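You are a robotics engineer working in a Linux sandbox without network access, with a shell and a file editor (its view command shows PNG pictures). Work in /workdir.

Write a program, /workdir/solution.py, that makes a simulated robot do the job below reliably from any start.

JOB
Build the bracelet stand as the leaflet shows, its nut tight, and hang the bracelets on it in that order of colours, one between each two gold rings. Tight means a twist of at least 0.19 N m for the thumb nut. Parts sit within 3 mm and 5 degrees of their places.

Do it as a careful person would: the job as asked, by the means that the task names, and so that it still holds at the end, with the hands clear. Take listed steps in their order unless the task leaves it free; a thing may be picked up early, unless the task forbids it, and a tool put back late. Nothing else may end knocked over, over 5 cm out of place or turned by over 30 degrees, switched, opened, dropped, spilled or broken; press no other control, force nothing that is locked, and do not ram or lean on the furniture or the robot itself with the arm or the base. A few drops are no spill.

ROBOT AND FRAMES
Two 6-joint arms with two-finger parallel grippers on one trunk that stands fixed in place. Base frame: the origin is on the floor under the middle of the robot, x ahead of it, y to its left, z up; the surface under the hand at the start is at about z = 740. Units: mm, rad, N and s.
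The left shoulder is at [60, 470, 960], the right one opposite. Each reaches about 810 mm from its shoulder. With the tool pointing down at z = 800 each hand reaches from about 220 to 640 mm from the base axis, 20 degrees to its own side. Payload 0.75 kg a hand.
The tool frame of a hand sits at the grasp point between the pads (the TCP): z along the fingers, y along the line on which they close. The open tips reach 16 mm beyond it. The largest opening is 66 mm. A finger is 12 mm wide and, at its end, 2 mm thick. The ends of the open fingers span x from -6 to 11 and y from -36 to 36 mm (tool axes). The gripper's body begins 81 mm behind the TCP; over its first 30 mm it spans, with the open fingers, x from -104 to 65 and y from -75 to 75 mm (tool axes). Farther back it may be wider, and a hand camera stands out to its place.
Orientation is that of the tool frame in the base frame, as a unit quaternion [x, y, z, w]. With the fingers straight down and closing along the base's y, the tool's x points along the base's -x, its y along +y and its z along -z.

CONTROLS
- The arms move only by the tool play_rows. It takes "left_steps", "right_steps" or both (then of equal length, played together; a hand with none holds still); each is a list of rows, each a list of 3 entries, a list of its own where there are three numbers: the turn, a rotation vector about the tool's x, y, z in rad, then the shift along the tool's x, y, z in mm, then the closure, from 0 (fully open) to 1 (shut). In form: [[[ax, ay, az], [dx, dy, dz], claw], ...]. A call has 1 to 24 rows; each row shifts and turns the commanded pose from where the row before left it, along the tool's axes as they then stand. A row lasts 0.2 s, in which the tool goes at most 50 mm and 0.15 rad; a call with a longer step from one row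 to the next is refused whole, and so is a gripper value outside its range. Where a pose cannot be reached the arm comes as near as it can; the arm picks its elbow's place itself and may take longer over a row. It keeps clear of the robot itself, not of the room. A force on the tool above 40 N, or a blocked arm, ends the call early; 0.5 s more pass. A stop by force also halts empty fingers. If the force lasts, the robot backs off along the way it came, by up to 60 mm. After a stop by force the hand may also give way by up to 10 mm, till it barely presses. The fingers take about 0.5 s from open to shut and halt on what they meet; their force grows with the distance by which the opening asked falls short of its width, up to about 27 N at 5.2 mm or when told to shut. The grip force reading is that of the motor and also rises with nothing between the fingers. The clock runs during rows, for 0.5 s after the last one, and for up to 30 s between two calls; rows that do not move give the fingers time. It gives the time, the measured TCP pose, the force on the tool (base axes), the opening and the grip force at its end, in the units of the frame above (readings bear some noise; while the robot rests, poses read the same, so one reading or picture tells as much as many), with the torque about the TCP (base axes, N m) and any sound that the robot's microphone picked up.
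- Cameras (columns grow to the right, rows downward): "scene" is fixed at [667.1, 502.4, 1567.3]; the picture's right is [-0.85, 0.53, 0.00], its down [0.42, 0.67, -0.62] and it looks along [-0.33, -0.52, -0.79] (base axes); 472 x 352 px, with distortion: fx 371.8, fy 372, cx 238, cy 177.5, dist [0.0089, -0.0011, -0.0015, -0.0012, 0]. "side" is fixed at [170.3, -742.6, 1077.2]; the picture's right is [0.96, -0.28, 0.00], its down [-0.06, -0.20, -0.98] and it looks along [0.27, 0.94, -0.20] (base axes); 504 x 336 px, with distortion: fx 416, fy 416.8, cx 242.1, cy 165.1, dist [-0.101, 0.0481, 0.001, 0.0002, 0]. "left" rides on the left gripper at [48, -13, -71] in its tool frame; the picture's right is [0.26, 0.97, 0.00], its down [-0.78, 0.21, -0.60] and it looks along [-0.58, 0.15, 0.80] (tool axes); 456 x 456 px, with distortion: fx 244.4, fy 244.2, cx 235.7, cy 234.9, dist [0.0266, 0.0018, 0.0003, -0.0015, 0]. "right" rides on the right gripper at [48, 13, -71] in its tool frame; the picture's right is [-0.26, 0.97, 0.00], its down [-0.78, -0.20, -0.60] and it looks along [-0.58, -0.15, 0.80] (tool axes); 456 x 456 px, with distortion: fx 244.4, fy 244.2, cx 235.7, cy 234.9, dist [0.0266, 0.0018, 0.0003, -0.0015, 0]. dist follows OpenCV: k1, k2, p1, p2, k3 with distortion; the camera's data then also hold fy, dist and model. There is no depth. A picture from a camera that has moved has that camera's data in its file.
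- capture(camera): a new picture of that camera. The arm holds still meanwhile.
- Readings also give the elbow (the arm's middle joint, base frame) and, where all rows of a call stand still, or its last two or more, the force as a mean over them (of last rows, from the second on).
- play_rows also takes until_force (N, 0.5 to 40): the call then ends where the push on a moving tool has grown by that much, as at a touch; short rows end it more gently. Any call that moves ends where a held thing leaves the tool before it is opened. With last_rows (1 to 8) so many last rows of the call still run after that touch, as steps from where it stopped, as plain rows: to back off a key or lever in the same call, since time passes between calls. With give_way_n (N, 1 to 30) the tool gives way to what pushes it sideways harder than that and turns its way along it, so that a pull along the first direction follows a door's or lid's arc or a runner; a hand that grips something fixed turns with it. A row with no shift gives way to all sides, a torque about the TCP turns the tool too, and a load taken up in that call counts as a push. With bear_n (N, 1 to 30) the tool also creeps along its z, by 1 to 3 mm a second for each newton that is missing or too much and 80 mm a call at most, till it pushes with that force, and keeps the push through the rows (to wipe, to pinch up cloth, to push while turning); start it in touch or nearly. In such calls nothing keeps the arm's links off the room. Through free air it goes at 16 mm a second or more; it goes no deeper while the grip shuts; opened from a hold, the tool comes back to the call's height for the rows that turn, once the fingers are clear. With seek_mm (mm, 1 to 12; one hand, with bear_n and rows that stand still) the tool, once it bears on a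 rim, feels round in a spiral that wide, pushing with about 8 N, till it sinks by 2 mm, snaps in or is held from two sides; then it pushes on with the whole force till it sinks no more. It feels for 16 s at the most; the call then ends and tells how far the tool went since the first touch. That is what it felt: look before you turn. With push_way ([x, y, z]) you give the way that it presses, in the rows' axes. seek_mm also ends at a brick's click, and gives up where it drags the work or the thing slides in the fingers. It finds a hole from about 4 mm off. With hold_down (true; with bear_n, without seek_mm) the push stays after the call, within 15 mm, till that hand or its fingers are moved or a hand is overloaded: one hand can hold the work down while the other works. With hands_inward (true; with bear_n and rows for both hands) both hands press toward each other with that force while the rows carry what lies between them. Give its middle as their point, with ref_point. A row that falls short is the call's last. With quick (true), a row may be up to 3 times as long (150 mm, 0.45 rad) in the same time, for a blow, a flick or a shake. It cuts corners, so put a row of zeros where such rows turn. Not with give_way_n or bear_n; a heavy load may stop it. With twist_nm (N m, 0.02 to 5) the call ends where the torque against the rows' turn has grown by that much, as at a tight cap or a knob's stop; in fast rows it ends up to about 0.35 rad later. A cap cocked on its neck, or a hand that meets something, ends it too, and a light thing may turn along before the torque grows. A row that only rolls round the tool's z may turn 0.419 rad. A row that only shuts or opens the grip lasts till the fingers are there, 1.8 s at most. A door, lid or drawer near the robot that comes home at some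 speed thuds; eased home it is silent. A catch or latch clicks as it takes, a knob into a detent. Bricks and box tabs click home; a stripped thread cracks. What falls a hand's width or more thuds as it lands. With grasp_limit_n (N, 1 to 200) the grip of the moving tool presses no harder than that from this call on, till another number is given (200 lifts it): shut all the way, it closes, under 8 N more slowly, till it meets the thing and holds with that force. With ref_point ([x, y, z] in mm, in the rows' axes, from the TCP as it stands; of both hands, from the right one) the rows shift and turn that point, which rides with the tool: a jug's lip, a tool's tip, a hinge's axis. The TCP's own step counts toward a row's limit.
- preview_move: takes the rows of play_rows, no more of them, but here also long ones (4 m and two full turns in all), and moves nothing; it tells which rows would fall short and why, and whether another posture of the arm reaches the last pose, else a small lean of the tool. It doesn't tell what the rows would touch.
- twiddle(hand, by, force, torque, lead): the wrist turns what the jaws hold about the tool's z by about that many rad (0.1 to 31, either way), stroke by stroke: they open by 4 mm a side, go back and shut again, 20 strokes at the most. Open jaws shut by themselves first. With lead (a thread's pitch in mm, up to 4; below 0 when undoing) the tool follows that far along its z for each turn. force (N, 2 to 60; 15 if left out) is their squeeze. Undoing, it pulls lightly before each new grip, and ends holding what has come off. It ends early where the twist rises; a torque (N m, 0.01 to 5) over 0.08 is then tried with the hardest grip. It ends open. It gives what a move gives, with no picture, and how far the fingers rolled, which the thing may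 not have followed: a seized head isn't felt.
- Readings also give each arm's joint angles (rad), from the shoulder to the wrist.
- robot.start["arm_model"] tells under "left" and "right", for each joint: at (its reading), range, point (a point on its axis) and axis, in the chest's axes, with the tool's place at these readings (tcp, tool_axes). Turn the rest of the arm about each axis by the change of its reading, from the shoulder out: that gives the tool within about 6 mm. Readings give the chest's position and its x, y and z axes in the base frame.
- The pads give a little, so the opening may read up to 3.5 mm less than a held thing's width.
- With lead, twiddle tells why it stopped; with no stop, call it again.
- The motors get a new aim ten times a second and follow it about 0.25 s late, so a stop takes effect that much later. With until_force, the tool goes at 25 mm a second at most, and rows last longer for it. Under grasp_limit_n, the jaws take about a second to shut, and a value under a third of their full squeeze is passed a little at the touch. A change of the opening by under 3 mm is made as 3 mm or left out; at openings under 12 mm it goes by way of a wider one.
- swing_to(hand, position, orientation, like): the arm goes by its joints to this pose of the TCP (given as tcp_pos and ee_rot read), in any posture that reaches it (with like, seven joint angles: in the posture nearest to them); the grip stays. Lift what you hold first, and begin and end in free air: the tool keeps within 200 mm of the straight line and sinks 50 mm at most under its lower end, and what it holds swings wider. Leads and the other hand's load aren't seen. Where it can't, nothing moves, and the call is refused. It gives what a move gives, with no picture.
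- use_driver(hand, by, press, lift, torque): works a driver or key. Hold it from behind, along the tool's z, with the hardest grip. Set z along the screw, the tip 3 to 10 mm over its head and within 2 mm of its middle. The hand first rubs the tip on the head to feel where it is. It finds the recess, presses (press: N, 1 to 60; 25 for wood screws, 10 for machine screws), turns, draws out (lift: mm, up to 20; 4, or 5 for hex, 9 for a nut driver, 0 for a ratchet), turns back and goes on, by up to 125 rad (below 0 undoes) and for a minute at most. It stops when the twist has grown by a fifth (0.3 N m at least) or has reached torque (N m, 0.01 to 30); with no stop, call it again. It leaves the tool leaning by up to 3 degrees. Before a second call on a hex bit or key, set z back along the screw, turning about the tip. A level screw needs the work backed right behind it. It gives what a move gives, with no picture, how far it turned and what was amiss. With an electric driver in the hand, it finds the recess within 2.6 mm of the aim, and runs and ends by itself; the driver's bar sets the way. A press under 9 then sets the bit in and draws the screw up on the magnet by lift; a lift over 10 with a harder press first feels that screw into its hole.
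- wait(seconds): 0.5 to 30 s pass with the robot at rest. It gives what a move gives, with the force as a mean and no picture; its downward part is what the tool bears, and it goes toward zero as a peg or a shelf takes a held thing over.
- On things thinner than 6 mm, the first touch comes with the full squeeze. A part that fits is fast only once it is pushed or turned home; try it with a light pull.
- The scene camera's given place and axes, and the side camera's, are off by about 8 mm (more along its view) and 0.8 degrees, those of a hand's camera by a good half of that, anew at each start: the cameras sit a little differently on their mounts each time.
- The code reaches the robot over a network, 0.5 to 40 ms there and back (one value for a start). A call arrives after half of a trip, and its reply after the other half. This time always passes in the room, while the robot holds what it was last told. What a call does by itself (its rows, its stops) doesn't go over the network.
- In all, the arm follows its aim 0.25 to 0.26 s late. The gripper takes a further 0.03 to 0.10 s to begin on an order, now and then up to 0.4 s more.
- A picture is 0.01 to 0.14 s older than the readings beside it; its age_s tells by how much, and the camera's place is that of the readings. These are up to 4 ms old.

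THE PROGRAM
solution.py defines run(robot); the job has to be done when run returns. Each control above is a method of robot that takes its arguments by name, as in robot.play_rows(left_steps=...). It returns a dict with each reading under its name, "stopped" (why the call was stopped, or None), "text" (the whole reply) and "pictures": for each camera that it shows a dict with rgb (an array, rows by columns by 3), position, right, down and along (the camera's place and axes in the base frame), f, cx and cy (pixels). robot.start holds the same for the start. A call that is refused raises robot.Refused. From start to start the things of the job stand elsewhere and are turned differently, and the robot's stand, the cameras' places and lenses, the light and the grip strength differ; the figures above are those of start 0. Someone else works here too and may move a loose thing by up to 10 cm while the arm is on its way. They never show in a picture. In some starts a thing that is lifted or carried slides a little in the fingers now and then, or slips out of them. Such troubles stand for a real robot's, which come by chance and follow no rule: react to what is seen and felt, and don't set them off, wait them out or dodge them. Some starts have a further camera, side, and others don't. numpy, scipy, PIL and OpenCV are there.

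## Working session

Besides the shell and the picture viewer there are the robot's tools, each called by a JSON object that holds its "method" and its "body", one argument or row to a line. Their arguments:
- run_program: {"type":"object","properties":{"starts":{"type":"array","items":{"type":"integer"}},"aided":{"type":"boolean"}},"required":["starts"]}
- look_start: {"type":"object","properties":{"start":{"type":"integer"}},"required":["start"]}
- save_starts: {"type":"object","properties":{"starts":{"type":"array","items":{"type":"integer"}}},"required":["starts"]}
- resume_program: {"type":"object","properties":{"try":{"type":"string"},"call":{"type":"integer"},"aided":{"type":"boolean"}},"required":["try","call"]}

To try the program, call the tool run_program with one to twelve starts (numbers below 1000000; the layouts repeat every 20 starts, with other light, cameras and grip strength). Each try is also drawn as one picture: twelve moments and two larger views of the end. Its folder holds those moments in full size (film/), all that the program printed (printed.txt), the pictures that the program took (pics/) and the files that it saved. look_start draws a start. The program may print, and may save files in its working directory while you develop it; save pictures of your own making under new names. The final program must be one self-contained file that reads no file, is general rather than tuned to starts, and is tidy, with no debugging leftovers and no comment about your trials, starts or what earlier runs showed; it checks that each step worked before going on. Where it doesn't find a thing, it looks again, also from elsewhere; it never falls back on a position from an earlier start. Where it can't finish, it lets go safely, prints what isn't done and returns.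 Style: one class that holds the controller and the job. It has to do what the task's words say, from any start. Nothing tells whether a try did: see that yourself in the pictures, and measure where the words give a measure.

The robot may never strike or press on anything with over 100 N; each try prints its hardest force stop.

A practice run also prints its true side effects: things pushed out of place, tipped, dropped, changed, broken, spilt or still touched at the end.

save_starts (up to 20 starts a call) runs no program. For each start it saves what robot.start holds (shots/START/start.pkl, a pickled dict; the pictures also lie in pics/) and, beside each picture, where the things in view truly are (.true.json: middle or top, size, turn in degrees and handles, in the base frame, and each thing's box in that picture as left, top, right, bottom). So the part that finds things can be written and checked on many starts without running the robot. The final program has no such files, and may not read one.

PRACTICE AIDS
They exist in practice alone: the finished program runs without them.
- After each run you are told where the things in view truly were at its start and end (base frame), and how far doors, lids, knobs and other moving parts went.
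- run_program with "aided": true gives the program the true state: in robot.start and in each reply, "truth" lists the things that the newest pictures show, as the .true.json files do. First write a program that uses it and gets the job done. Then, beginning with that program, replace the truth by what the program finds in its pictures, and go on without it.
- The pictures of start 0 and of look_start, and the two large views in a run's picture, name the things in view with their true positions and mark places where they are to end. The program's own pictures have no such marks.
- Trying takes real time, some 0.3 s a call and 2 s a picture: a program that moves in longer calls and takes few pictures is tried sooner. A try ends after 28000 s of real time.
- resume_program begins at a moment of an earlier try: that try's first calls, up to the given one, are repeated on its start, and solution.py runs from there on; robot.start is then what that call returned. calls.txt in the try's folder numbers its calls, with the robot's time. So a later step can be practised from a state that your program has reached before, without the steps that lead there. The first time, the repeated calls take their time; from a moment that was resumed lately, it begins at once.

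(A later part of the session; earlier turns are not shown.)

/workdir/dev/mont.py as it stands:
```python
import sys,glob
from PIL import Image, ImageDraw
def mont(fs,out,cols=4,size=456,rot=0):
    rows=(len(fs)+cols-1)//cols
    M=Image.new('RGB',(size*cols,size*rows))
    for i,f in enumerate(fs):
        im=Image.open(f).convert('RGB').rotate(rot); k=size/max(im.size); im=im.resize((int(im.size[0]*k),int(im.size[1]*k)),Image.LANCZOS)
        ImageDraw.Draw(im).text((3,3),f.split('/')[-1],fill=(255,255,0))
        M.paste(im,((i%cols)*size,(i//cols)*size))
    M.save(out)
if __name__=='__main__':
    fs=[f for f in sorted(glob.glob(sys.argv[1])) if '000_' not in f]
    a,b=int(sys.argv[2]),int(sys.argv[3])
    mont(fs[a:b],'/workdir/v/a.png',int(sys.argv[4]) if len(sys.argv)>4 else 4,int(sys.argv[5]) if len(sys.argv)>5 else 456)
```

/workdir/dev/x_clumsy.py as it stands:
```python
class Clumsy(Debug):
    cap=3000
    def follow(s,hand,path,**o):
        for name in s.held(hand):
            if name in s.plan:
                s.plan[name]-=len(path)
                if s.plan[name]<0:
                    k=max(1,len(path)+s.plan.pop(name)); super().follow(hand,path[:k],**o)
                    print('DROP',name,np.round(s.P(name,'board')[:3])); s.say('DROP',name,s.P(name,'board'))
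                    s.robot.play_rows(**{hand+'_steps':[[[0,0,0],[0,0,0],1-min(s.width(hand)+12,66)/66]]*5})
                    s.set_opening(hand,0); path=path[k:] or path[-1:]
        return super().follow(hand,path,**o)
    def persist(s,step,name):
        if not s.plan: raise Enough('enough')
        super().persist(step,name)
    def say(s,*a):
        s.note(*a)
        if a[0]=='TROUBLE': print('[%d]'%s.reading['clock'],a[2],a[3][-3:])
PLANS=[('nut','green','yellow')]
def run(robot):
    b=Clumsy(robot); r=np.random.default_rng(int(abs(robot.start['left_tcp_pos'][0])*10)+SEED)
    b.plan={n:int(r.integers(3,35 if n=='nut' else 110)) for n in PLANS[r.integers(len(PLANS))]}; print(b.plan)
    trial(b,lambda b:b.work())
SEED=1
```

```bash
cd /workdir && cat src/c_core.py
```

```text
# ---------------------------------------------------------------- the controller and the job

TIGHT = 0.19  # N m
TOLERANCE = 3, 5  # mm, degrees

# How far each joint rests from its aim (mrad): a steady part and its growth with the weight's
# torque, then the play that friction leaves to either side, and its growth. They are refined on the
# way.
JOINT_LAG = np.array([(0, 0, 2.2, 0), (-9, 2.2, 2.9, 1.4), (-1, 0, 3, 1.0),
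                      (0, 0, 2.2, 0), (1, 0, 2.7, 0), (0, 0, 2, 0)]) / 1000
JOINT_LEVERS = np.array([600, 600, 450, 100, 200, 80])
EASY_WRIST = np.array([0, 0.6, 0])
DETOUR = 20  # what it takes from the merit of a hold if the part has to be taken anew

# Covariances of the joints' errors: fixed, for each N m of weight, changing, and after a push.
ZERO = np.diag(np.array([1.5, 1.5, 1.5, 3, 2.5, 2.5]) * DEG) ** 2
SAG = np.diag(np.array([0.01, 0.2, 0.3, 1, 1, 1]) * DEG) ** 2
SWAY = np.diag([1.2e-3, 1.2e-3, 1.5e-3, 2.5e-3, 2.5e-3, 2.5e-3]) ** 2
STRAIN = np.diag([2e-3, 2e-3, 3e-3, 8e-3, 8e-3, 6e-3]) ** 2

# Covariances of how parts sit or shift.
FOOT_PLAY = spread((1.5, 1.5, 0.01), (0.01, 0.01, 1))
POST_PLAY = spread((0.4, 0.4, 0.3), (1, 1, 2))
RACKED = spread((1.5, 1, 1), (3, 8, 2))
IN_FINGERS = spread((1, 0.2, 1), (0.5, 1.5, 0.5))
FLAT = np.diag([1, 1, 0.01, 0.01, 0.01, 1])

# The middle of the table's area that both arms reach, round which the board is looked for.
WITHIN_REACH = pose((480, 0, 740 - TABLE))

# Places on the board to look at: first those that cover it, then others in between.
SURVEY = ((-10, 200), (-10, -200), (120, 200), (120, -200), (-140, 190), (-140, -190), (130, 0),
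          (-100, -1))
SECOND_SURVEY = ((60, 300), (60, -300), (-80, 310), (-80, -310), (60, 90), (60, -90), (170, 110),
                 (170, -110), (170, 300), (170, -300), (-170, 60))


def lost(name, how='is not where it should be'):
    """The error for a thing that is not where it should be, and has to be looked for."""
    error = RuntimeError(f'the {name} {how}')
    error.missing = name
    return error


class StandBuilder:
    """Holds the controller and the job. Whatever does not go as planned raises a RuntimeError."""

    def __init__(self, robot):
        self.robot, self.reading = robot, robot.start
        self.random = np.random.default_rng(1)
        self.value, self.parent, self.slot, self.shapes = {}, {}, {}, {}
        self.covariance = np.zeros((0, 0))
        self.aim, self.opening, self.lag, self.lag_doubt = {}, {}, {}, {}
        self.touching = dict.fromkeys(HANDS, False)
        self.seats, self.lying, self.done, self.troubles = {}, set(), [], []
        self.site, self.picture = WITHIN_REACH, None
        pictures = robot.start['pictures']
        for hand in HANDS:
            self.aim[hand], self.opening[hand] = self.read_pose(hand), WIDEST
            self.lag[hand] = JOINT_LAG.copy()
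            self.lag_doubt[hand] = np.tile(np.diag([3e-3, 5e-4, 1e-3, 3e-4]) ** 2, (6, 1, 1))
            for error, covariance in ((' zero', ZERO), (' sag', SAG), (' sway', SWAY)):
                self.add(hand + error, np.zeros(6), covariance)
            mount = inverse(self.read_pose(hand)) @ camera_pose(pictures[hand])
            self.add(hand + ' camera', mount, spread(4.5, 0.35), hand)
        self.add('scene camera', camera_pose(pictures['scene']), spread((8, 8, 14), 0.8))

    # ------------------------------------------------------------ where things are
    # One Kalman filter holds the errors of both arms' joints, the cameras' mounts and the pose of
    # every part, each in the axes of what carries it.

    def add(self, name, value, covariance, parent=None, thing=None):
        """Starts the estimate of a pose, or of six joint errors, afresh."""
        if name not in self.slot:
            self.slot[name] = slice(len(self.covariance), len(self.covariance) + 6)
            self.covariance = np.pad(self.covariance, (0, 6))
        slot = self.slot[name]
        self.covariance[slot], self.covariance[:, slot] = 0, 0
        self.covariance[slot, slot] = covariance
        self.value[name], self.parent[name] = value, parent
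        if thing:
            self.shapes[name] = thing

    def memory(self):
        """A copy of the estimate, to go back to."""
        parts = self.value, self.parent, self.slot, self.shapes, self.covariance
        return [part.copy() for part in parts]

    def recall(self, memory):
        parts = [part.copy() for part in memory]
        self.value, self.parent, self.slot, self.shapes, self.covariance = parts

    def read_pose(self, hand):
        return pose(self.reading[hand + '_tcp_pos'],
                    Rotation.from_quat(self.reading[hand + '_ee_rot']).as_matrix())

    def read_joints(self, hand):
        return np.delete(self.reading[hand + '_joint angles'], 2) * JOINT_SIGNS[hand]

    def width(self, hand):
        return self.reading[hand + '_gripper_width']

    def joint_error(self, hand, q):
        return (self.value[hand + ' zero'] + self.value[hand + ' sway']
                + self.value[hand + ' sag'] * weight_torques(hand, q))

    def joints(self, hand):
        """The true joint angles, as far as they are known."""
        q = self.read_joints(hand)
        return q + self.joint_error(hand, q)

    def where(self, name):
        """The pose of a hand, a camera or a part in the base frame."""
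        if name is None:
            return np.eye(4)
        if name in HANDS:
            return chain(name, self.joints(name))[0]
        return self.where(self.parent[name]) @ self.value[name]

    def sensitivity(self, name):
        """How the state moves a thing, as twists in the base frame."""
        if name in self.parent:
            twists = self.sensitivity(self.parent[name])
            twists[:, self.slot[name]] += adjoint(self.where(name))
            return twists
        twists = np.zeros((6, len(self.covariance)))
        if name in HANDS:
            q = self.joints(name)
            _, axes, points = chain(name, q)
            screws = np.c_[np.cross(points, axes), axes].T
            twists[:, self.slot[name + ' zero']] = twists[:, self.slot[name + ' sway']] = screws
            twists[:, self.slot[name + ' sag']] = screws * weight_torques(name, q)
        return twists

    def relative(self, name, base):
        """The pose of a thing in the axes of base, and how the state moves it in its own axes."""
        at = self.where(name)
        return (inverse(self.where(base)) @ at,
                adjoint(inverse(at)) @ (self.sensitivity(name) - self.sensitivity(base)))

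    def attach(self, name, parent):
        """From now on the thing moves with the parent."""
        step = np.eye(len(self.covariance))
        self.value[name], step[self.slot[name]] = self.relative(name, parent)
        self.covariance, self.parent[name] = step @ self.covariance @ step.T, parent
        self.lying.discard(name)

    def loosen(self, name, covariance):
        self.covariance[self.slot[name], self.slot[name]] += covariance

    def fade(self, name, kept, rest, play):
        """Lets a thing stray round its rest, within its play."""
        slot, value = self.slot[name], self.value[name]
        if rest is None:
            self.value[name] = value * kept
        else:
            self.value[name] = rest @ motion(between(rest, value) * kept)
        self.covariance[slot] *= kept
        self.covariance[:, slot] *= kept
        self.loosen(name, play * (1 - kept ** 2))

    def update(self, rows, information, gradient):
        """The filter's update by a measured pose, given in information form."""
        shared = self.covariance @ rows.T
        gain = shared @ np.linalg.inv(np.eye(6) + information @ rows @ shared)
        self.covariance -= gain @ information @ shared.T
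        self.covariance = (self.covariance + self.covariance.T) / 2
        change = gain @ gradient
        for name, slot in self.slot.items():
            value, step = self.value[name], change[slot]
            self.value[name] = value + step if value.ndim == 1 else value @ motion(step)

    def held(self, hand):
        return [name for name in self.shapes if self.parent[name] == hand]

    def arm(self, hand, q=None, opening=None):
        """The shapes of an arm with their poses: two fingers, the palm, the forearm."""
        tool, axes, points = chain(hand, self.joints(hand) if q is None else q)
        half = (self.width(hand) if opening is None else opening) / 2
        forearm = pose(points[2], np.c_[np.cross(axes[2], axes[3]), axes[2], axes[3]])
        return [(FINGERS[sign], tool @ pose((0, sign * half, 0))) for sign in (1, -1)] + [
            (PALMS[hand], tool), (LINK, forearm)]

    # ------------------------------------------------------------ seeing

    def screen(self, name, camera, margin=0.3):
        """The solids that may hide a thing from a camera, grown a little where they are others."""
        placed = [(thing, self.where(other), -0.35 if other == name else margin)
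                  for other, thing in self.shapes.items()]
        for hand in HANDS:
            count, grown = (2, 0.7) if hand == self.parent[camera] else (4, 2.)
            placed += [(thing, at, grown) for thing, at in self.arm(hand)[:count]]
        return gather(placed)

    def visible_contour(self, picture, name, at):
        """The contour points of a thing that the picture shows, if its pose in the camera is at."""
        thing, solids = self.shapes[name], self.screen(name, picture['camera'])
        camera = self.where(picture['camera'])
        for spacing in (5, 2.5):
            points, tangents, line = contour(picture, thing, inverse(at)[:3, 3], spacing)
            keep = np.flatnonzero(in_view(picture, apply(at, points)))
            keep = keep[~hidden(camera[:3, 3], apply(camera @ at, points[keep]), solids)]
            if len(keep) > 50:
                break
        return points[keep], tangents[keep], line[keep]

    def fit(self, picture, name, slack, searches=1):
        """Fits a thing to a picture, allowing for it to have moved by the slack."""
        own = self.value[name]
        prior, rows = self.relative(name, picture['camera'])
        points, tangents, line = self.visible_contour(picture, name, prior)
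        if len(points) < 15:
            return None
        covariance = rows @ self.covariance @ rows.T + slack + spread(0.5, 0.1)
        fits = [fine_fit(picture, prior, prior, covariance, points, tangents, line)]
        for search in range(searches):
            if search and fits[0].share > 0.55:
                break
            some = self.random.permutation(len(points))[:250]
            start = rough_fit(picture, prior, covariance, points[some], tangents[some], self.random)
            self.value[name] = own @ inverse(prior) @ start
            seen = self.visible_contour(picture, name, start)
            self.value[name] = own
            if len(seen[0]) >= 15:
                fits.append(fine_fit(picture, start, prior, covariance, *seen))
        most = max(fit.points for fit in fits)
        return max(fits, key=lambda fit: (fit.count - 0.3 * fit.points) / most - 0.012 * fit.strain)

    def track(self, picture, name, slack=0, least=0.42):
        """Corrects the estimate by what a picture shows of a thing. Tells whether it is there,
        or None where the picture shows too little."""
        fit = self.fit(picture, name, slack, searches=3)
        self.note_fit(picture, name, fit)
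        if fit and fit.share > least:
            self.take_in(picture, name, fit, slack)
            return True
        return False if fit and fit.points * (0.52 - fit.share) > 10 else None

    def take_in(self, picture, name, fit, slack=0):
        """Updates the estimate by a fit. If the fit surprises, the thing has moved by its slack.
        If that does not explain it either, it counts for less."""
        rows = self.relative(name, picture['camera'])[1]
        covariance = rows @ self.covariance @ rows.T
        noise = np.linalg.inv(fit.information + np.linalg.inv(spread(100, 100)))
        error, noise = noise @ fit.gradient, noise + fit.lasting

        def misfit(doubt):
            return error @ np.linalg.solve(doubt, error)

        def surprise(doubt):
            return misfit(doubt) + np.linalg.slogdet(doubt)[1]

        fit.surprise = misfit(noise + covariance)
        if surprise(noise + covariance) - surprise(noise + covariance + slack) > 12:
            self.loosen(name, slack)
            covariance = covariance + slack
        fit.surprise2 = misfit(noise + covariance)
        while misfit(noise + covariance) > 20:
            noise = noise * 2
        information = np.linalg.inv(noise)
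        self.update(rows, information, information @ error)

    def find_fingers(self, picture):
        """Tells from the fingers' edges how the camera sits on its hand."""
        hand = self.parent[picture['camera']]
        prior, rows = self.relative(hand, picture['camera'])
        covariance = rows @ self.covariance @ rows.T
        thing = SimpleNamespace(rods=[], beads=[], edges=np.concatenate(
            [FINGERS[sign].edges + (0, sign * self.width(hand) / 2, 0) for sign in (1, -1)]))
        points, tangents, line = contour(picture, thing, inverse(prior)[:3, 3], 6)
        keep = in_view(picture, apply(prior, points), 20)
        points, tangents, line = points[keep], tangents[keep], line[keep]
        fits = []
        for _ in range(3):
            start = rough_fit(picture, prior, covariance, points, tangents, self.random)
            fits.append(fine_fit(picture, start, prior, covariance, points, tangents, line))
        fit = max(fits, key=lambda fit: fit.share)
        self.note_fit(picture, 'fingers', fit)
        if fit.share > 0.6:
            self.update(rows, fit.information / 2, fit.gradient / 2)

    def capture(self, camera):
        picture = self.robot.capture(camera=camera)['pictures'][camera]
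        return dict(picture, camera=camera + ' camera')

    def leeway(self, name, shift):
        """The covariance of a part's having moved by about shift, in the ways open to it."""
        if self.parent[name] in HANDS:
            lever = adjoint(inverse(self.value[name]) @ pose(PINCH))
            return lever @ IN_FINGERS @ lever.T * shift ** 2
        return spread(shift, shift * 80 / SHAPES[name].size) * (FLAT if name in self.lying else 1)

    def look(self, hand, *names, slack=1.):
        """Takes a picture and tracks the board, what stands of the stand, and the parts named,
        which may have moved by about slack (mm). Tells for each whether it was found.

        If one is missing, it tries again in another order, and allows for more."""
        self.picture, before, tries = self.capture(hand), self.memory(), []
        for order, more in ((1, 0), (-1, 1), (1, 2), (-1, 6)):
            self.recall(before)
            for arm in HANDS:
                self.loosen(arm + ' sway', STRAIN * more)
            slacks = {'board': 0, 'foot': FOOT_PLAY * (1 + more), **dict.fromkeys(self.seats, 0),
                      **{name: self.leeway(name, slack + more) for name in names}}
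            found = {name: self.track(self.picture, name, slacks[name], 0.42 + more / 60)
                     for name in list(slacks)[::order]}
            tries.append((sum(map(bool, found.values())), found, self.memory()))
            if False not in found.values():
                break
        _, found, best = max(tries, key=itemgetter(0))
        self.recall(best)
        for name in ('board', 'foot'):
            if found[name] is False and self.track(self.capture('scene'), name) is False:
                raise lost(name)
        for name in set(names) & set(self.held(hand)):
            slid = norm((self.value[name] - before[0][name])[:3, 3]) > 3
            if found[name] is False or slid and name == 'bar':
                found[name] = self.refit(name) or found[name]
        return found

    # ------------------------------------------------------------ moving

    def play(self, hand, rows, **options):
        """Plays rows, keeps count of the arm's aim, and checks that all went well."""
        before = self.read_joints(hand)
        try:
            self.reading = self.robot.play_rows(**{hand + '_steps': rows}, **options)
        except self.robot.Refused as refusal:
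            raise RuntimeError(str(refusal)) from refusal
        kept = 0.95 * np.exp(-norm(self.read_joints(hand) - before) / 0.5)
        self.fade(hand + ' sway', kept, None, SWAY)
        self.loosen(hand + ' zero', SWAY * (1 - kept ** 2) * 0.02)
        for name, seat in self.seats.items():
            self.fade(name, 0.8, *seat)
        for rotation, shift, _ in rows:
            self.aim[hand] = self.aim[hand] @ motion(shift + rotation)
        stopped = self.reading['stopped']
        if stopped:
            self.aim[hand] = self.read_pose(hand)
        elif 'out of reach' in self.reading['text'] or 'leant on' in self.reading['text']:
            q, stopped = self.read_joints(hand), 'the arm could not follow'
            self.aim[hand] = chain(hand, q - self.lag_at(hand, q, 0))[0]
        self.check_grips()
        if stopped:
            raise RuntimeError(stopped)

    def check_grips(self):
        """Notices a part that has slipped out of the fingers."""
        for hand in HANDS:
            for name in self.held(hand):
                if self.width(hand) < 3:
                    self.attach(name, 'board')
                    raise lost(name, 'has slipped out of the fingers')

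    def shake_up(self, hand):
        """Allows for the joints' giving way under a push."""
        self.loosen(hand + ' sway', STRAIN)

    def lag_terms(self, hand, q, way):
        torque = weight_torques(hand, q)
        return np.c_[np.ones(6), torque, -way, -way * abs(torque)]

    def lag_at(self, hand, q, way):
        """How far the joints rest from their aims after turning one way (1) or the other (-1)."""
        return (self.lag_terms(hand, q, way * np.ones(6)) * self.lag[hand]).sum(1)

    def follow(self, hand, path, free=True, **options):
        """Leads an arm along a path of true joint angles, aiming past the joints' sag and play.

        After a move in free air, it learns from where the arm came to rest."""
        q = start = self.read_joints(hand)
        aimed, way = joint_angles(hand, self.aim[hand]), np.zeros(6)
        if aimed is not None:
            steady, back = self.lag_at(hand, q, 0), self.lag_at(hand, q, -1)
            way = np.clip((steady + aimed - q) / (back - steady), -1, 1)
        rows, closure, aim = [], 1 - self.opening[hand] / WIDEST, self.aim[hand]
        for true in path:
            last, q = q, true - self.joint_error(hand, true)
            way = np.clip(way + (q - last) / 0.0015, -1, 1)
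            goal = chain(hand, q - self.lag_at(hand, q, way))[0]
            step = between(aim, goal)
            for left in range(int(max(norm(step[:3]) / 48, norm(step[3:]) / 0.145)) + 1, 0, -1):
                step = between(aim, goal) / left
                rows.append([step[3:].round(4).tolist(), step[:3].round(1).tolist(), closure])
                aim = aim @ motion(rows[-1][1] + rows[-1][0])
        rows += [[[0, 0, 0], [0, 0, 0], closure]] * 2
        for first in range(0, len(rows), 24):
            self.play(hand, rows[first:first + 24], **options)
        error = self.read_joints(hand) - q
        if free and abs(error).max() < 0.06:
            self.learn_lag(hand, q, way, error, norm(q - start))
        if self.touching[hand] or not free:
            self.shake_up(hand)
        self.touching[hand] = not free

    def learn_lag(self, hand, q, way, error, distance):
        """Refines the lag of each joint that has turned far enough to take up its play."""
        terms, doubt, slid = self.lag_terms(hand, q, way), self.lag_doubt[hand], abs(way) == 1
        doubt[:, 0, 0] += 0.003 ** 2 * min(distance, 1) + 0.0004 ** 2
        shared = np.einsum('jab,jb->ja', doubt, terms)
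        gain = shared * (slid / ((shared * terms).sum(1) + 0.0022 ** 2))[:, None]
        self.lag[hand] += gain * error[:, None]
        doubt -= gain[:, :, None] * shared[:, None, :]

    @staticmethod
    def eased(steps):
        """Shares of a way that start and end gently, none more than 1 / steps from the last."""
        count = int(np.ceil(steps * 1.3)) + 1
        speed = np.minimum(np.sin(np.pi * (np.arange(count) + 0.5) / count), 0.6)
        return np.cumsum(speed) / speed.sum()

    def trace(self, hand, tools, **options):
        """Moves the tool through poses that lie close together, one to a row."""
        path = [self.joints(hand)]
        for start, goal in zip([self.where(hand)] + tools, tools):
            parts = int(abs(reaching(hand, goal) - path[-1]).max() / 0.3) + 1
            path += [reaching(hand, start @ motion(between(start, goal) * (k + 1) / parts))
                     for k in range(parts)]
        if abs(np.diff(path, axis=0)).max() > 1:
            raise RuntimeError('a joint is at its limit')
        self.follow(hand, path[1:], **options)

    def move(self, hand, *goals, step=10., **options):
        """Moves the tool on straight lines through poses."""
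        tools = []
        for start, goal in zip((self.where(hand),) + goals, goals):
            way = between(start, goal)
            tools += [start @ motion(way * share)
                      for share in self.eased(max(norm(way[:3]), 250 * norm(way[3:])) / step)]
        self.trace(hand, tools, **options)

    def set_opening(self, hand, opening):
        self.opening[hand] = min(opening, WIDEST)
        self.play(hand, [[[0, 0, 0], [0, 0, 0], 1 - self.opening[hand] / WIDEST]] * 3)

    def obstacles(self, hand, but=(), postures=(None,)):
        """The solids that an arm and its load have to keep clear of, with the other arm as it
        stands or in the given postures."""
        other = OTHER[hand]
        placed = [(thing, self.where(name), 0) for name, thing in self.shapes.items()
                  if self.parent[name] not in HANDS and name not in but]
        for q in postures:
            parts = self.arm(other, q)
            placed += [(thing, at, 3) for thing, at in parts]
            placed += [(self.shapes[name], parts[2][1] @ self.value[name], 0)
                       for name in self.held(other) if name not in but]
        return gather(placed + [(SURROUNDINGS, self.site, 0), (TRUNK, np.eye(4), 0)])

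    def gaps(self, hand, q, solids, opening=None):
        """How far each finger, the palm and the forearm keep from the solids, at the angles q."""
        return np.array([gap(apply(at, thing.points), solids)
                         for thing, at in self.arm(hand, q, opening)])

    def room(self, hand, q, solids, wary=False):
        """How far an arm at the joint angles q and its load keep from the solids. If wary, the load
        also has to keep low and well over the table, in case it slips."""
        rooms = list(self.gaps(hand, q, solids))
        for name in self.held(hand):
            at = chain(hand, q)[0] @ self.value[name]
            rooms.append(gap(apply(at, self.shapes[name].points), solids))
            if wary:
                x, _, z = apply(inverse(self.site), at[:3, 3])
                rooms += [x + 150, 350 - z]
        return min(rooms)

    def route(self, nodes, room, margin):
        """The shortest way in joint space from the first posture to the second, by way of others,
        on which the function room stays above the margin. Near its ends it may be tighter."""
        rooms = [room(q) for q in nodes[:2]]
        lengths = norm((np.array(nodes)[:, None] - nodes) * JOINT_LEVERS, axis=2)
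        costs, checked = lengths + 60, set()

        def clear(a, b):
            for share in self.random.permutation(np.linspace(0, 1, int(lengths[a, b] / 18) + 2)):
                ends = [rooms[k] - 2 + 0.1 * lengths[a, b] * far
                        for k, far in ((a, share), (b, 1 - share)) if k < 2]
                if room(nodes[a] + share * (nodes[b] - nodes[a])) < min([margin] + ends):
                    return False
            return True

        while True:
            previous = dijkstra(costs, indices=1, return_predecessors=True)[1]
            if previous[0] < 0:
                return None
            legs = [(0, previous[0])]
            while legs[-1][1] != 1:
                legs.append((legs[-1][1], previous[legs[-1][1]]))
            blocked = next((leg for leg in legs if leg not in checked and not clear(*leg)), None)
            if blocked is None:
                return [nodes[a] + share * (nodes[b] - nodes[a]) for a, b in legs
                        for share in self.eased(lengths[a, b] / 38)]
            checked.update(legs[:legs.index(blocked)])
            costs[blocked] = costs[blocked[::-1]] = np.inf

    def travel(self, hand, goal):
        """Takes the tool to a pose through free air, round what is in the way."""
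        solids, ends, side = self.obstacles(hand), (self.where(hand), goal), SIDE[hand]
        nodes = [self.joints(hand), reaching(hand, goal)]
        stops = [raised(behind(end, back), up) for end in ends
                 for back, up in ((50, 0), (0, 50), (70, 70), (160, 40), (60, 160), (160, 160))]
        stops += [pose((x, y * side, z), tool_axes(-20 * side, 35)) for x, y, z in
                  ((330, 330, 1080), (350, 160, 1090), (480, 280, 1080), (300, 200, 950))]
        stops += [self.site @ pose((-50, 230 * side, z), tool_axes(-yaw * side, pitch))
                  for z, yaw, pitch in ((170, 20, 35), (270, 20, 70), (270, 60, 60))]
        for margin, wary in ((16, True), (14, True), (14, False), (10, False), (6, False)):
            room = partial(self.room, hand, solids=solids, wary=wary)
            postures = (joint_angles(hand, stop) for stop in stops)
            nodes += [q for q in postures if q is not None and self.room(hand, q, solids) > margin]
            path = self.route(nodes[:2] + [q for q in nodes[2:] if room(q) > margin], room, margin)
            if path:
                self.follow(hand, path)
                return
            stops = [end @ motion(self.random.normal(size=6) * (size, size, size, .2, .2, .2))
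                     for end in ends for size in np.linspace(20, 120, 20)]
        raise RuntimeError('there is no free way')

    def park(self, hand):
        rest = pose((300, 340 * SIDE[hand], 1060), tool_axes(-20 * SIDE[hand], 25))
        if norm(between(self.where(hand), rest)) > 20:
            self.travel(hand, rest)

    def viewpoint(self, hand, target, heading, dip, distance, but=(), others=()):
        """A free tool pose from which the hand's camera sees the target points, if there is one.

        The line of sight should run toward heading and down by dip, in degrees. The other hand may
        go on to the poses others, of which the first is the one to be watched."""
        other, mount = OTHER[hand], self.value[hand + ' camera']
        postures = [joint_angles(other, tool) for tool in others] + [self.joints(other)]
        solids = self.obstacles(hand, postures=postures)
        screen = [(thing, self.where(name), -1.) for name, thing in self.shapes.items()
                  if name not in but]
        screen += [(thing, at, 0) for thing, at in self.arm(other, postures[0])[2:]]
        picture, centre = self.robot.start['pictures'][hand], np.mean(target, axis=0)
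        options = product((0, -12, 12, -25, 25, -45, 45), (0, 10, -10, 22), (1, 1.2, 1.45, 1.8),
                          (8, 16, 24, 46, 58), (0, -20, 20))
        for dh, dd, far, off, sideways in sorted(options, key=lambda o: (
                abs(o[0]) + abs(o[1]) + 50 * o[2] + abs(o[4]) / 2 + abs(o[3] - 16) / 8)):
            sight = tool_axes(heading + dh, 90 - dip - dd)
            axes = sight @ turn(-sideways * DEG, 0, 0) @ turn(0, off * DEG, 0)
            eye = centre - sight[:, 2] * distance * far
            tool = pose(eye - axes @ mount[:3, 3], axes)
            q = joint_angles(hand, tool)
            if q is None or q[4] < 0.25 or spare_angle(q) < 0.04 or stretch(hand, tool) > 596 \
                    or not in_view(picture, apply(inverse(tool @ mount), target), 15).all():
                continue
            fingers = [(thing, at, 4) for thing, at in self.arm(hand, q)[:2]]
            blocked = hidden(eye, target, gather(screen + fingers)).any()
            if not blocked and self.room(hand, q, solids) > 18:
                return tool
        return None

    def view(self, hand, *sight, **options):
        """Takes a hand to a viewpoint. Tells whether there is one."""
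        if not self.held(hand) and self.opening[hand] < WIDEST:
            self.set_opening(hand, WIDEST)
        tool = self.viewpoint(hand, *sight, **options)
        if tool is not None:
            self.travel(hand, tool)
        return tool is not None
```

```bash
cd /workdir && cat src/e_hands.py
```

```text
    # ------------------------------------------------------------ choosing how to hold

    def merit(self, hand, tools, opening, solids):
        """Rates tool poses by the room and the reach that they leave. Below 5 it gets tight."""
        postures = [joint_angles(hand, tool) for tool in tools]
        if any(q is None for q in postures) or abs(np.diff(postures, axis=0)).max(initial=0) > 3:
            return -np.inf
        worst = 16.
        for tool, q in zip(tools, postures):
            worst = min(worst, 606 - stretch(hand, tool), 2 + 80 * spare_angle(q),
                        *self.gaps(hand, q, solids, opening) * (2.2, 2.2, 1, 1))
            if worst < -2:
                return -np.inf
        slant = np.arccos(-tools[0][2, 2]) / DEG
        awkward = abs(slant - 55) / 15 + abs(postures[0][3:] - EASY_WRIST).sum() / 3
        return worst + 2 * min(worst - 5, 0) - awkward

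    def best_turn(self, hand, name, tool, width):
        """How a part held with the tool so is best turned on its course: the merit and the turn."""
        base, solids = self.where(ONTO[name]), self.obstacles(hand, but=(name,), postures=())
        if name in BAYS and abs(tool[1, 2]) > 0.5:
            return -np.inf, None

        def rate(turned):
            tools = [base @ at @ turned @ tool for at in COURSES[name]]
            return self.merit(hand, tools + [behind(tools[-1], 45)], width + 10, solids)

        return max(((rate(turned), turned) for turned in SYMMETRIES[name]), key=itemgetter(0))

    def best_taking(self, name, at, prospects, lift=45, postures=(), leans=(0,)):
        """The best way to take a part that is at a pose: its merit, the hand and the hold.

        The prospects give each hand's and hold's merit for what comes after. The other arm counts
        only in the postures given. If the tool leans sideways, the part turns as the fingers shut.
        After several mishaps, chance has a say, so that other holds get their turn."""
        best = (-np.inf, None, None)
        for (hand, after), angle in product(prospects.items(), leans):
            solids = self.obstacles(hand, but=(name,), postures=postures)
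            lean = pose(PINCH, turn(angle * DEG, 0, 0)) @ pose(-PINCH)
            for (way, prospect), symmetry in product(zip(HOLDS[name], after), SYMMETRIES[name]):
                cost = way.cost + abs(angle) / 4 + 4 * len(self.troubles[1:]) * self.random.random()
                if max(prospect, 16 - DETOUR) - cost > best[0]:
                    tool = at @ symmetry @ way.tool @ lean
                    tools = [tool, behind(tool, 26), behind(tool, 55), raised(tool, lift)]
                    merit = self.merit(hand, tools, way.opening, solids)
                    merit = max(min(merit, prospect) + merit / 10, merit - DETOUR) - cost
                    if merit > best[0] and self.merit(hand, [tool], way.width, solids) > -np.inf:
                        best = merit, hand, SimpleNamespace(tool=inverse(at) @ tool, lean=lean,
                                                            width=way.width, opening=way.opening)
        return best

    def prospects(self, name, hands=HANDS):
        """For each hand, how well each hold suits a part's course."""
        return {hand: [self.best_turn(hand, name, way.tool, way.width)[0] for way in HOLDS[name]]
                for hand in hands}

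    # ------------------------------------------------------------ taking and placing

    def tool_for(self, name, at):
        """The tool pose that brings a held part to a pose."""
        return at @ inverse(self.value[name])

    def offset(self, name, at):
        """How far a part's origin is from that of a pose on its course."""
        return self.relative(name, ONTO[name])[0][:3, 3] - at[:3, 3]

    def progress(self, name):
        """The number of the next pose on a part's course, once it is on its mate; else 0."""
        course = COURSES[name][:-1] if name in BAYS else COURSES[name]
        mouth = 2 if name in BAYS else MOUTHS[name][0]
        aside = 12 if name in BAYS else 4 if self.parent[name] in HANDS else 8
        along = unit(course[1][:3, 3] - course[0][:3, 3])
        beyond = self.offset(name, course[mouth])
        if beyond @ along < 2 or norm(np.cross(beyond, along)) > aside:
            return 0
        return sum(self.offset(name, at) @ along > 0 for at in course[:-1])

    def watch(self, name, slack=0.5, hands=HANDS):
        """Looks at a part with each hand. If they can see its place, it has to be there."""
        seen = [self.look(hand, name, slack=slack)[name] for hand in hands]
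        if False in seen and True not in seen:
            raise lost(name)

    def close_in(self, hand, name, goal, within=1.5):
        """Corrects by sight till the tool is at the pose that the function goal gives."""
        for _ in range(3):
            self.look(hand, name)
            if norm(between(self.where(hand), goal())[:3]) < within:
                return
            self.move(hand, goal(), step=3)

    def take(self, hand, name, way):
        """Brings the fingers round a part, shuts them and checks that they hold it."""
        def ready(distance=0):
            return behind(self.where(name) @ way.tool, distance)

        self.set_opening(hand, way.opening)
        self.travel(hand, ready(55))
        for distance in (26, 0):
            self.watch(name, 3 if distance else 1, [hand])
            solids = self.obstacles(hand, but=(name,))
            if self.merit(hand, [ready(), ready(26)], way.opening, solids) < -25:
                raise RuntimeError(f'there is no room to take the {name}')
            self.move(hand, ready(distance + 24), ready(distance), step=8 if distance else 5)
        self.close_in(hand, name, ready)
        self.set_opening(hand, 0)
        if not way.width - 5 < self.width(hand) < way.width + 2:
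            raise RuntimeError(f'the fingers missed the {name}')
        self.shake_up(hand)
        self.touching[hand] = True
        self.attach(name, hand)
        self.value[name] = way.lean @ self.value[name]
        self.loosen(name, spread(1, 160 / SHAPES[name].size))
        self.look(hand, name)

    def release(self, hand, name, onto):
        self.attach(name, onto)
        self.set_opening(hand, self.width(hand) + 20)
        self.shake_up(hand)
        self.loosen(name, spread(1, 120 / SHAPES[name].size))

    def withdraw(self, hand):
        """Draws a hand back along its fingers, as far as the joints allow."""
        goals = [behind(self.where(hand), distance) for distance in (45, 35, 25, 15)]
        within = (goal for goal in goals if joint_angles(hand, goal) is not None)
        self.move(hand, next(within, goals[-1]), step=8)

    def pick_up(self, name):
        """Takes a part from where it lies. In a tight spot the hand lifts less, or also leans."""
        at = self.relative(name, 'board')[0]
        if name in GOLDEN and at[2, 3] < 12 and at[2, 2] > 0.7:
            self.inspect(name)
        prospects, options = self.prospects(name), []
        for lift, leans in ((45, [0]), (12, [0]), (12, [10, -10, 20, -20])):
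            lift = 0.1 if self.progress(name) else lift
            best = self.best_taking(name, self.where(name), prospects, lift, leans=leans)
            options.append((*best, lift))
            if best[0] > -DETOUR:
                break
        merit, hand, way, lift = max(options, key=itemgetter(0))
        if merit == -np.inf:
            raise RuntimeError(f'the {name} lies where no hand can take it')
        self.say('PICK', name, hand, round(merit, 1), (self.where(name) @ way.tool)[:3, 2] * 10, self.P(name, 'board'))
        self.park(OTHER[hand])
        self.take(hand, name, way)
        self.move(hand, raised(self.where(hand), lift), step=5)
        self.look(hand, name, slack=3)

    def hand_over(self, name):
        """Passes a part to the other hand, holding it out so that it can be taken well."""
        giver, taker = self.parent[name], OTHER[self.parent[name]]
        side, prospects, offers = SIDE[giver], self.prospects(name, [taker]), []
        place = self.site[0, 3] - 65, 45 * side, self.site[2, 3] + 288
        for roll, yaw, pitch in product((0, 90, -90, 45, -45, 160), (90, 45), (65, 90, 35)):
            tool = pose(place, tool_axes(-yaw * side, pitch, roll * side))
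            q = joint_angles(giver, tool)
            if q is not None and spare_angle(q) > 0.1:
                merit = self.best_taking(name, tool @ self.value[name], prospects, 0, [q])[0]
                offers.append((merit, tool))
                if merit > 4:
                    break
        self.park(taker)
        self.travel(giver, max(offers, key=itemgetter(0))[1])
        self.look(giver, name, slack=3)
        merit, _, way = self.best_taking(name, self.where(name), prospects, 0, [self.joints(giver)])
        if way is None:
            raise RuntimeError(f'the {name} cannot be handed over')
        self.say('OVER', name, round(merit, 1), len(offers), (self.where(name) @ way.tool)[:3, 2] * 10)
        self.take(taker, name, way)
        self.set_opening(giver, self.width(giver) + 20)
        self.withdraw(giver)
        self.park(giver)
        self.look(taker, name, slack=3)

    def free_places(self, name, solids):
        """Random poses in which a part can rest on the board, well clear of the solids."""
        board, points = self.where('board'), SHAPES[name].points
        for x, y, yaw in self.random.uniform(-1, 1, (6000, 3)) * (120, 270, 180):
            at = pose((x, y, 0)) @ spun(yaw) @ self.random.choice(SYMMETRIES[name])
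            at = board @ raised(at, -apply(at, points)[:, 2].min())
            if gap(apply(raised(at, 17), points), solids) > 16:
                yield at

    def put_down(self, name):
        """Lays a part where it can be taken again in a way that suits its course. Tells whether
        there is such a place."""
        hand, prospects, board = self.parent[name], self.prospects(name), self.where('board')
        solids, options = self.obstacles(hand, but=(name,), postures=()), []
        for at in self.free_places(name, solids):
            tool = self.tool_for(name, raised(at, 2.5))
            tools = [tool, raised(tool, 30), behind(tool, 45)]
            if self.merit(hand, tools, self.width(hand) + 20, solids) > 2:
                options.append((self.best_taking(name, at, prospects)[0], inverse(board) @ at))
                if options[-1][0] > 7 - len(options) / 8 or len(options) > 150:
                    break
        if not options:
            return False
        rest = max(options, key=itemgetter(0))[1]
        self.say('PUT', name, max(options, key=itemgetter(0))[0], rest[:3, 3])
        self.travel(hand, self.tool_for(name, board @ raised(rest, 30)))
        for height in (8, 0):
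            self.look(hand, name)
            goal = self.tool_for(name, self.where('board') @ raised(rest, height))
            self.move(hand, goal, step=4, free=height > 0)
        self.release(hand, name, 'board')
        self.withdraw(hand)
        self.look(hand, name, slack=3)
        return True

    def fetch(self, name):
        """Gets a part into a hand that can bring it to its place.

        Gives that hand, and a function that tells the tool's pose for a pose on the course."""
        for least in (3, -4, -8, -8):
            if self.parent[name] not in HANDS:
                self.pick_up(name)
            hand = self.parent[name]
            if self.progress(name):
                now = self.relative(name, ONTO[name])[0]
                angles = [norm(between(spin, now)[3:]) for spin in SYMMETRIES[name]]
                merit, turned = np.inf, SYMMETRIES[name][np.argmin(angles)]
            else:
                tool = inverse(self.value[name])
                merit, turned = self.best_turn(hand, name, tool, self.width(hand))
            self.say('TURN', name, hand, round(merit, 1), 'width', self.width(hand))
            if merit > least:
                return hand, lambda at: self.tool_for(name, self.where(ONTO[name]) @ at @ turned)
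            if name not in GOLDEN or not self.put_down(name):
                self.hand_over(name)
        raise RuntimeError(f'no hand can bring the {name} to its place')
```

```bash
cd /workdir && cat runs/058_start91/printed.txt; ls runs/058_start91; wc -l runs/058_start91/calls.txt; grep -n -i "force\|stop" runs/058_start91/calls.txt | cut -c1-260 | head -40; cat dev/pm.py
```

```text
Mishap: stopped in row 7 (left hand): the force on the tool passed its limit at 42 N (the readings are from after the stop); the commanded pose is now the measured one.
Mishap: stopped in row 7 (left hand): the force on the tool passed its limit at 50 N (the readings are from after the stop); the commanded pose is now the measured one.
Mishap: stopped in row 8 (left hand): the force on the tool passed its limit at 40 N (the readings are from after the stop); the commanded pose is now the measured one.
Mishap: stopped in row 6 (left hand): the force on the tool passed its limit at 41 N (the readings are from after the stop); the commanded pose is now the measured one.
Mishap: stopped in row 8 (left hand): the force on the tool passed its limit at 40 N (the readings are from after the stop); the commanded pose is now the measured one.
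Mishap: stopped in row 5 (left hand): the force on the tool passed its limit at 40 N (the readings are from after the stop); the commanded pose is now the measured one.
Not done: the fingers slip on the nut before its twist reads 0.19 N m.
calls.txt
film
film.png
pics
printed.txt
solution.py
1121 runs/058_start91/calls.txt
import sys,glob
sys.path.insert(0,'/workdir/dev')
from mont import mont
n=lambda f:int(f.split('/')[-1].split('_')[0])
fs=sorted([f for f in glob.glob('/workdir/runs/%s/pics/*.png'%sys.argv[1]) if int(sys.argv[2])<=n(f)<=int(sys.argv[3])],key=n)
step=int(sys.argv[4]) if len(sys.argv)>4 else 1
fs=fs[::step][:48]; print(len(fs))
mont(fs,'/workdir/v/a.png',8,190,180)
```

View /workdir/runs/058_start91/film.png

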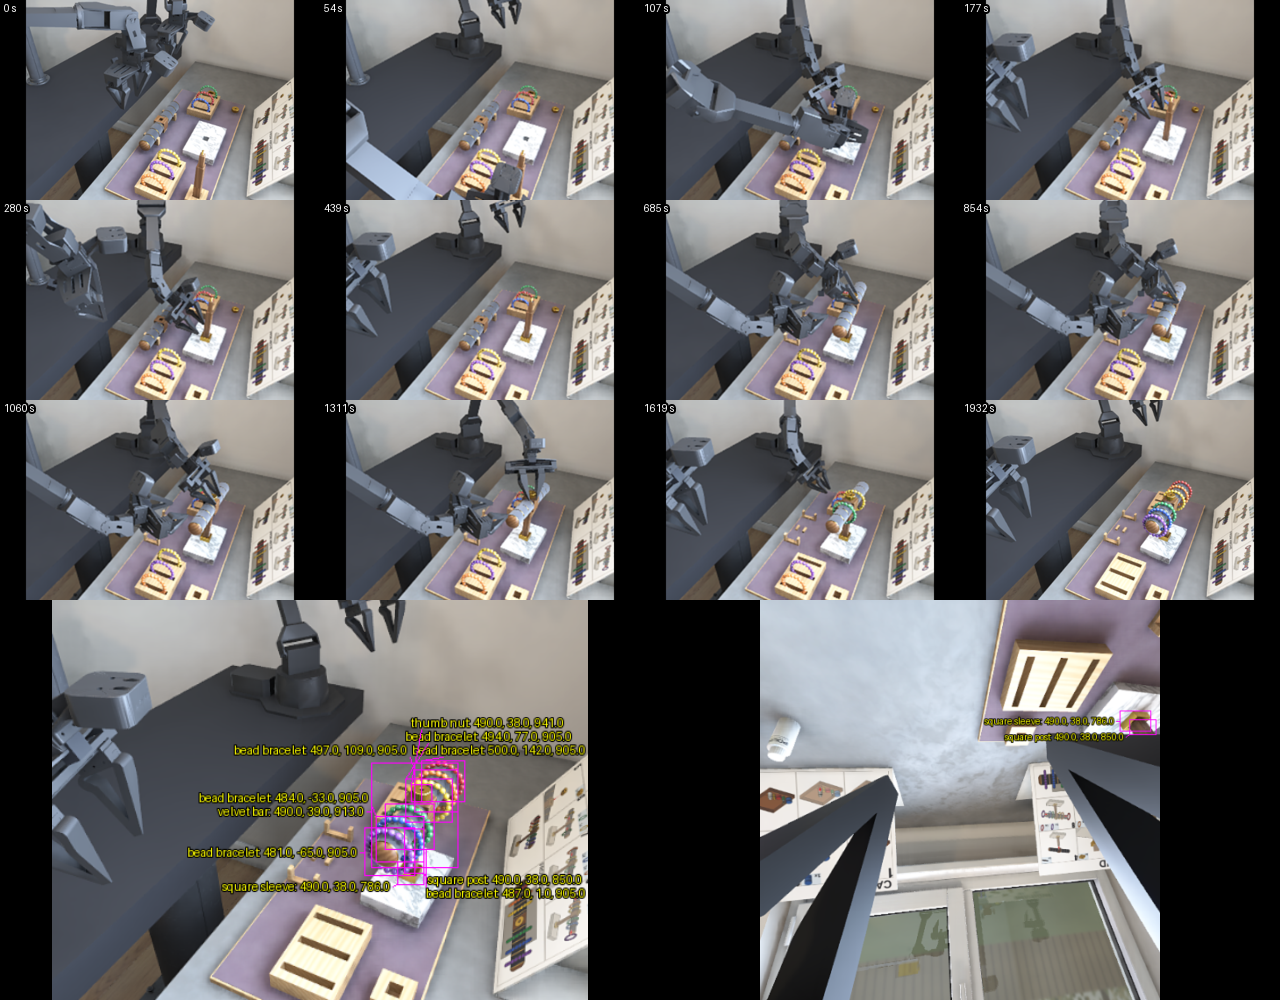

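```bash
cd /workdir && head -5 runs/058_start91/calls.txt | cut -c1-300; grep -n "twist" runs/058_start91/calls.txt | cut -c1-60 | tr '\n' ';'; cat dev/debug.py | head -80; cat dev/x_full.py; cat dev/x_res.py
```

```text
1 0.2 s capture
2 7.5 s play_rows
3 9.6 s play_rows
4 9.6 s capture
5 15.4 s play_rows

# ---- development only
import zlib, pickle, time, traceback, os
T0=time.time()
np.set_printoptions(linewidth=200,suppress=True,precision=1)
def overlay(b,picture,fits):
    im=picture['rgb'].copy(); im=cv2.resize(im,None,fx=2,fy=2,interpolation=cv2.INTER_CUBIC); y=14
    for name,fit in fits:
        if name!='fingers' and name in b.shapes:
            at=b.relative(name,picture['camera'])[0]
            P=b.visible_contour(picture,name,at)[0]
            for u in project(picture,apply(at,P))*2+.5: cv2.circle(im,(int(round(u[0])),int(round(u[1]))),1,(0,255,0) if fit and fit.share>.42 else (255,0,0),-1)
        if fit: cv2.putText(im,'%s %.2f n%d s%.0f'%(name,fit.share,fit.count,getattr(fit,'surprise',0)),(4,y),0,.55,(255,255,0),1); y+=18
    return im
class Enough(BaseException): pass
class Counted:
    def __init__(s,robot): s.r=robot; s.start=robot.start; s.calls=0; s.Refused=robot.Refused
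    def __getattr__(s,n):
        def f(**k):
            s.calls+=1; return getattr(s.r,n)(**k)
        return f
def resume(robot,path):
    st=pickle.load(open(os.path.dirname(path)+'/start.pkl','rb')); d=pickle.loads(zlib.decompress(open(path,'rb').read())); b=object.__new__(Debug); b.__dict__.update(d)
    b.shapes={n:SHAPES[n] for n in d['names']}; b.fits=[]; b.pic=None; b.moves=[]; b.t0=time.process_time()
    b.robot=Counted(robot); b.robot.start=st; b.robot.calls=d['calls']
    print('resumed at',d['calls'],b.reading['clock'],robot.start.get('clock')); return b
class Debug(StandBuilder):
    loud=False; cap=3500; real=9000
    def mark(s,name):
        s.flush(); s.calls=s.robot.calls; s.say('MARK',name,'call',s.calls); open(name+'.mark','wb').write(zlib.compress(s.state()))
        if not os.path.exists('start.pkl'): pickle.dump(s.robot.start,open('start.pkl','wb'))
    def __init__(s,robot):
        if hasattr(robot,'Refused'): robot=Counted(robot)
        s.n=0; s.fits=[]; s.pic=None; s.truth={}; s.moves=[]; s.t0=time.process_time(); s.keep=True
        super().__init__(robot)
        for o in robot.start.get('truth',[]): s.truth[o['name']]=o
    def say(s,*a):
        s.note(*a)
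        if s.loud or a[0] in ('LOST','TROUBLE'): print('[%6.1f]'%s.reading['clock'],*a)
    def note(s,*a): print('[%6.1f]'%s.reading['clock'],*a,file=open('log.txt','a'))
    def note_fit(s,picture,name,fit): s.fits.append((name,fit))
    def state(s): return pickle.dumps({k:v for k,v in s.__dict__.items() if k not in('robot','fits','pic','moves','shapes','reading','picture')}|{'troubles':[],'names':list(s.shapes),'reading':{k:v for k,v in s.reading.items() if k!='pictures'}})
    def flush(s):
        if s.pic is not None:
            cv2.imwrite('o%03d.jpg'%s.n,overlay(s,s.pic,s.fits)[...,::-1],[cv2.IMWRITE_JPEG_QUALITY,60])
            s.note('  pic',s.n,s.pic['camera'][:5],' '.join('%s:%.2f/%d/%.0f,%.0f'%(n,f.share,f.count,getattr(f,'surprise',0),getattr(f,'surprise2',0)) for n,f in s.fits if f))
        s.pic=None; s.fits=[]
    def capture(s,camera):
        if s.reading['clock']>s.cap or time.time()-T0>s.real: raise Enough('cap')
        s.flush(); r=s.robot.capture(camera=camera); s.n+=1
        s.pic=dict(r['pictures'][camera],camera=camera+' camera'); s.truths=r.get('truth') or []
        for o in s.truths: s.truth[o['name']]=o
        if s.keep: pickle.dump((dict(s.pic,rgb=cv2.imencode('.jpg',s.pic['rgb'],[cv2.IMWRITE_JPEG_QUALITY,97,cv2.IMWRITE_JPEG_SAMPLING_FACTOR,cv2.IMWRITE_JPEG_SAMPLING_FACTOR_444])[1]),zlib.compress(s.state(),1),s.truths),open('p%03d.pkl'%s.n,'wb'))
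        return s.pic
    def look(s,hand,*a,**k):
        r=super().look(hand,*a,**k); s.flush(); return r
    def play(s,hand,rows,**o):
        s.flush()
        try: super().play(hand,rows,**o)
        finally:
            t=s.reading['text']
            for line in t.split('\n'):
                if not line.startswith(('left_','right_','clock','chest','stops so far','left joints allow','right joints allow')): s.say('  TEXT',line)
    def follow(s,hand,path,**o):
        g=path[-1]-s.joint_error(hand,path[-1]); super().follow(hand,path,**o); q=s.read_joints(hand); e=q-g; d=chain(hand,q)[0][:3,3]-chain(hand,q-e)[0][:3,3]
        s.moves.append((hand,q,e,o)); s.note('  move',hand[0],len(path),s.where(hand)[:3,3].round(),'e',(e*1000).round(),d,'F',s.reading[hand+'_force']); return e
    def P(s,n,base): return np.round(between(np.eye(4),s.relative(n,base)[0])/[1,1,1,DEG,DEG,DEG],2).tolist()
    def skew(s,n):
        a=s.relative(n,'bar')[0][:3,1]; a=a*np.sign(a[1]); return [round(float(-a[0]/DEG),1),round(float(a[2]/DEG),1)]
    def T(s,n=None):
        T=s.reading.get('truth') or getattr(s,'truths',[])
        if not T: return ''
        if n:
            o=min((o for o in T if o['name']=='bead bracelet'),key=lambda o:norm(o['centre']-s.where(n)[:3,3]),default={}); return 'true',o.get('centre'),o.get('yaw'),o.get('tilt'),s.truth.get('velvet bar',{}).get('yaw')
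        return 'true',[s.truth.get(n,{}).get('yaw') for n in('thumb nut','velvet bar','square post','marble foot')]
    def cheat(s):
        B=np.array(s.truth['bracelet board']['centre']); s.add('board',pose((B[0],B[1],752)),spread((3,3,1),(.1,.1,.5)),None,SHAPES['board'])
        for n,p in ON_BOARD.items(): s.add(n,pose(p),spread((1,1,.2),(.3,.3,1)),'board',SHAPES[n])
        for n,t in (('sleeve','square sleeve'),('nut','thumb nut')):
            o=s.truth[t]; s.add(n,inverse(s.where('board'))@pose(o['centre'],turn(0,0,o['yaw']*DEG)),spread((2,2,.5),(1,1,3)),'board',SHAPES[n])
def run(robot): trial(Debug(robot),lambda b:b.work())
import sys
src=open('/workdir/dev/x_clumsy.py').read()
run,mark,name,step=sys.argv[1:5]
src=src[:src.index('def run(')]+f'''def run(robot):
    b=resume(robot,'/workdir/runs/{run}/{mark}.mark'); b.__class__=Clumsy; b.plan={{}}
    def again(name,first=[1]):
        if first: first.pop(); raise lost(name)
        b.{step}(name)
    trial(b,lambda b:Debug.persist(b,again,'{name}'))
'''
open('/workdir/solution.py','w').write(open('/workdir/dev/core.py').read()+src)
```

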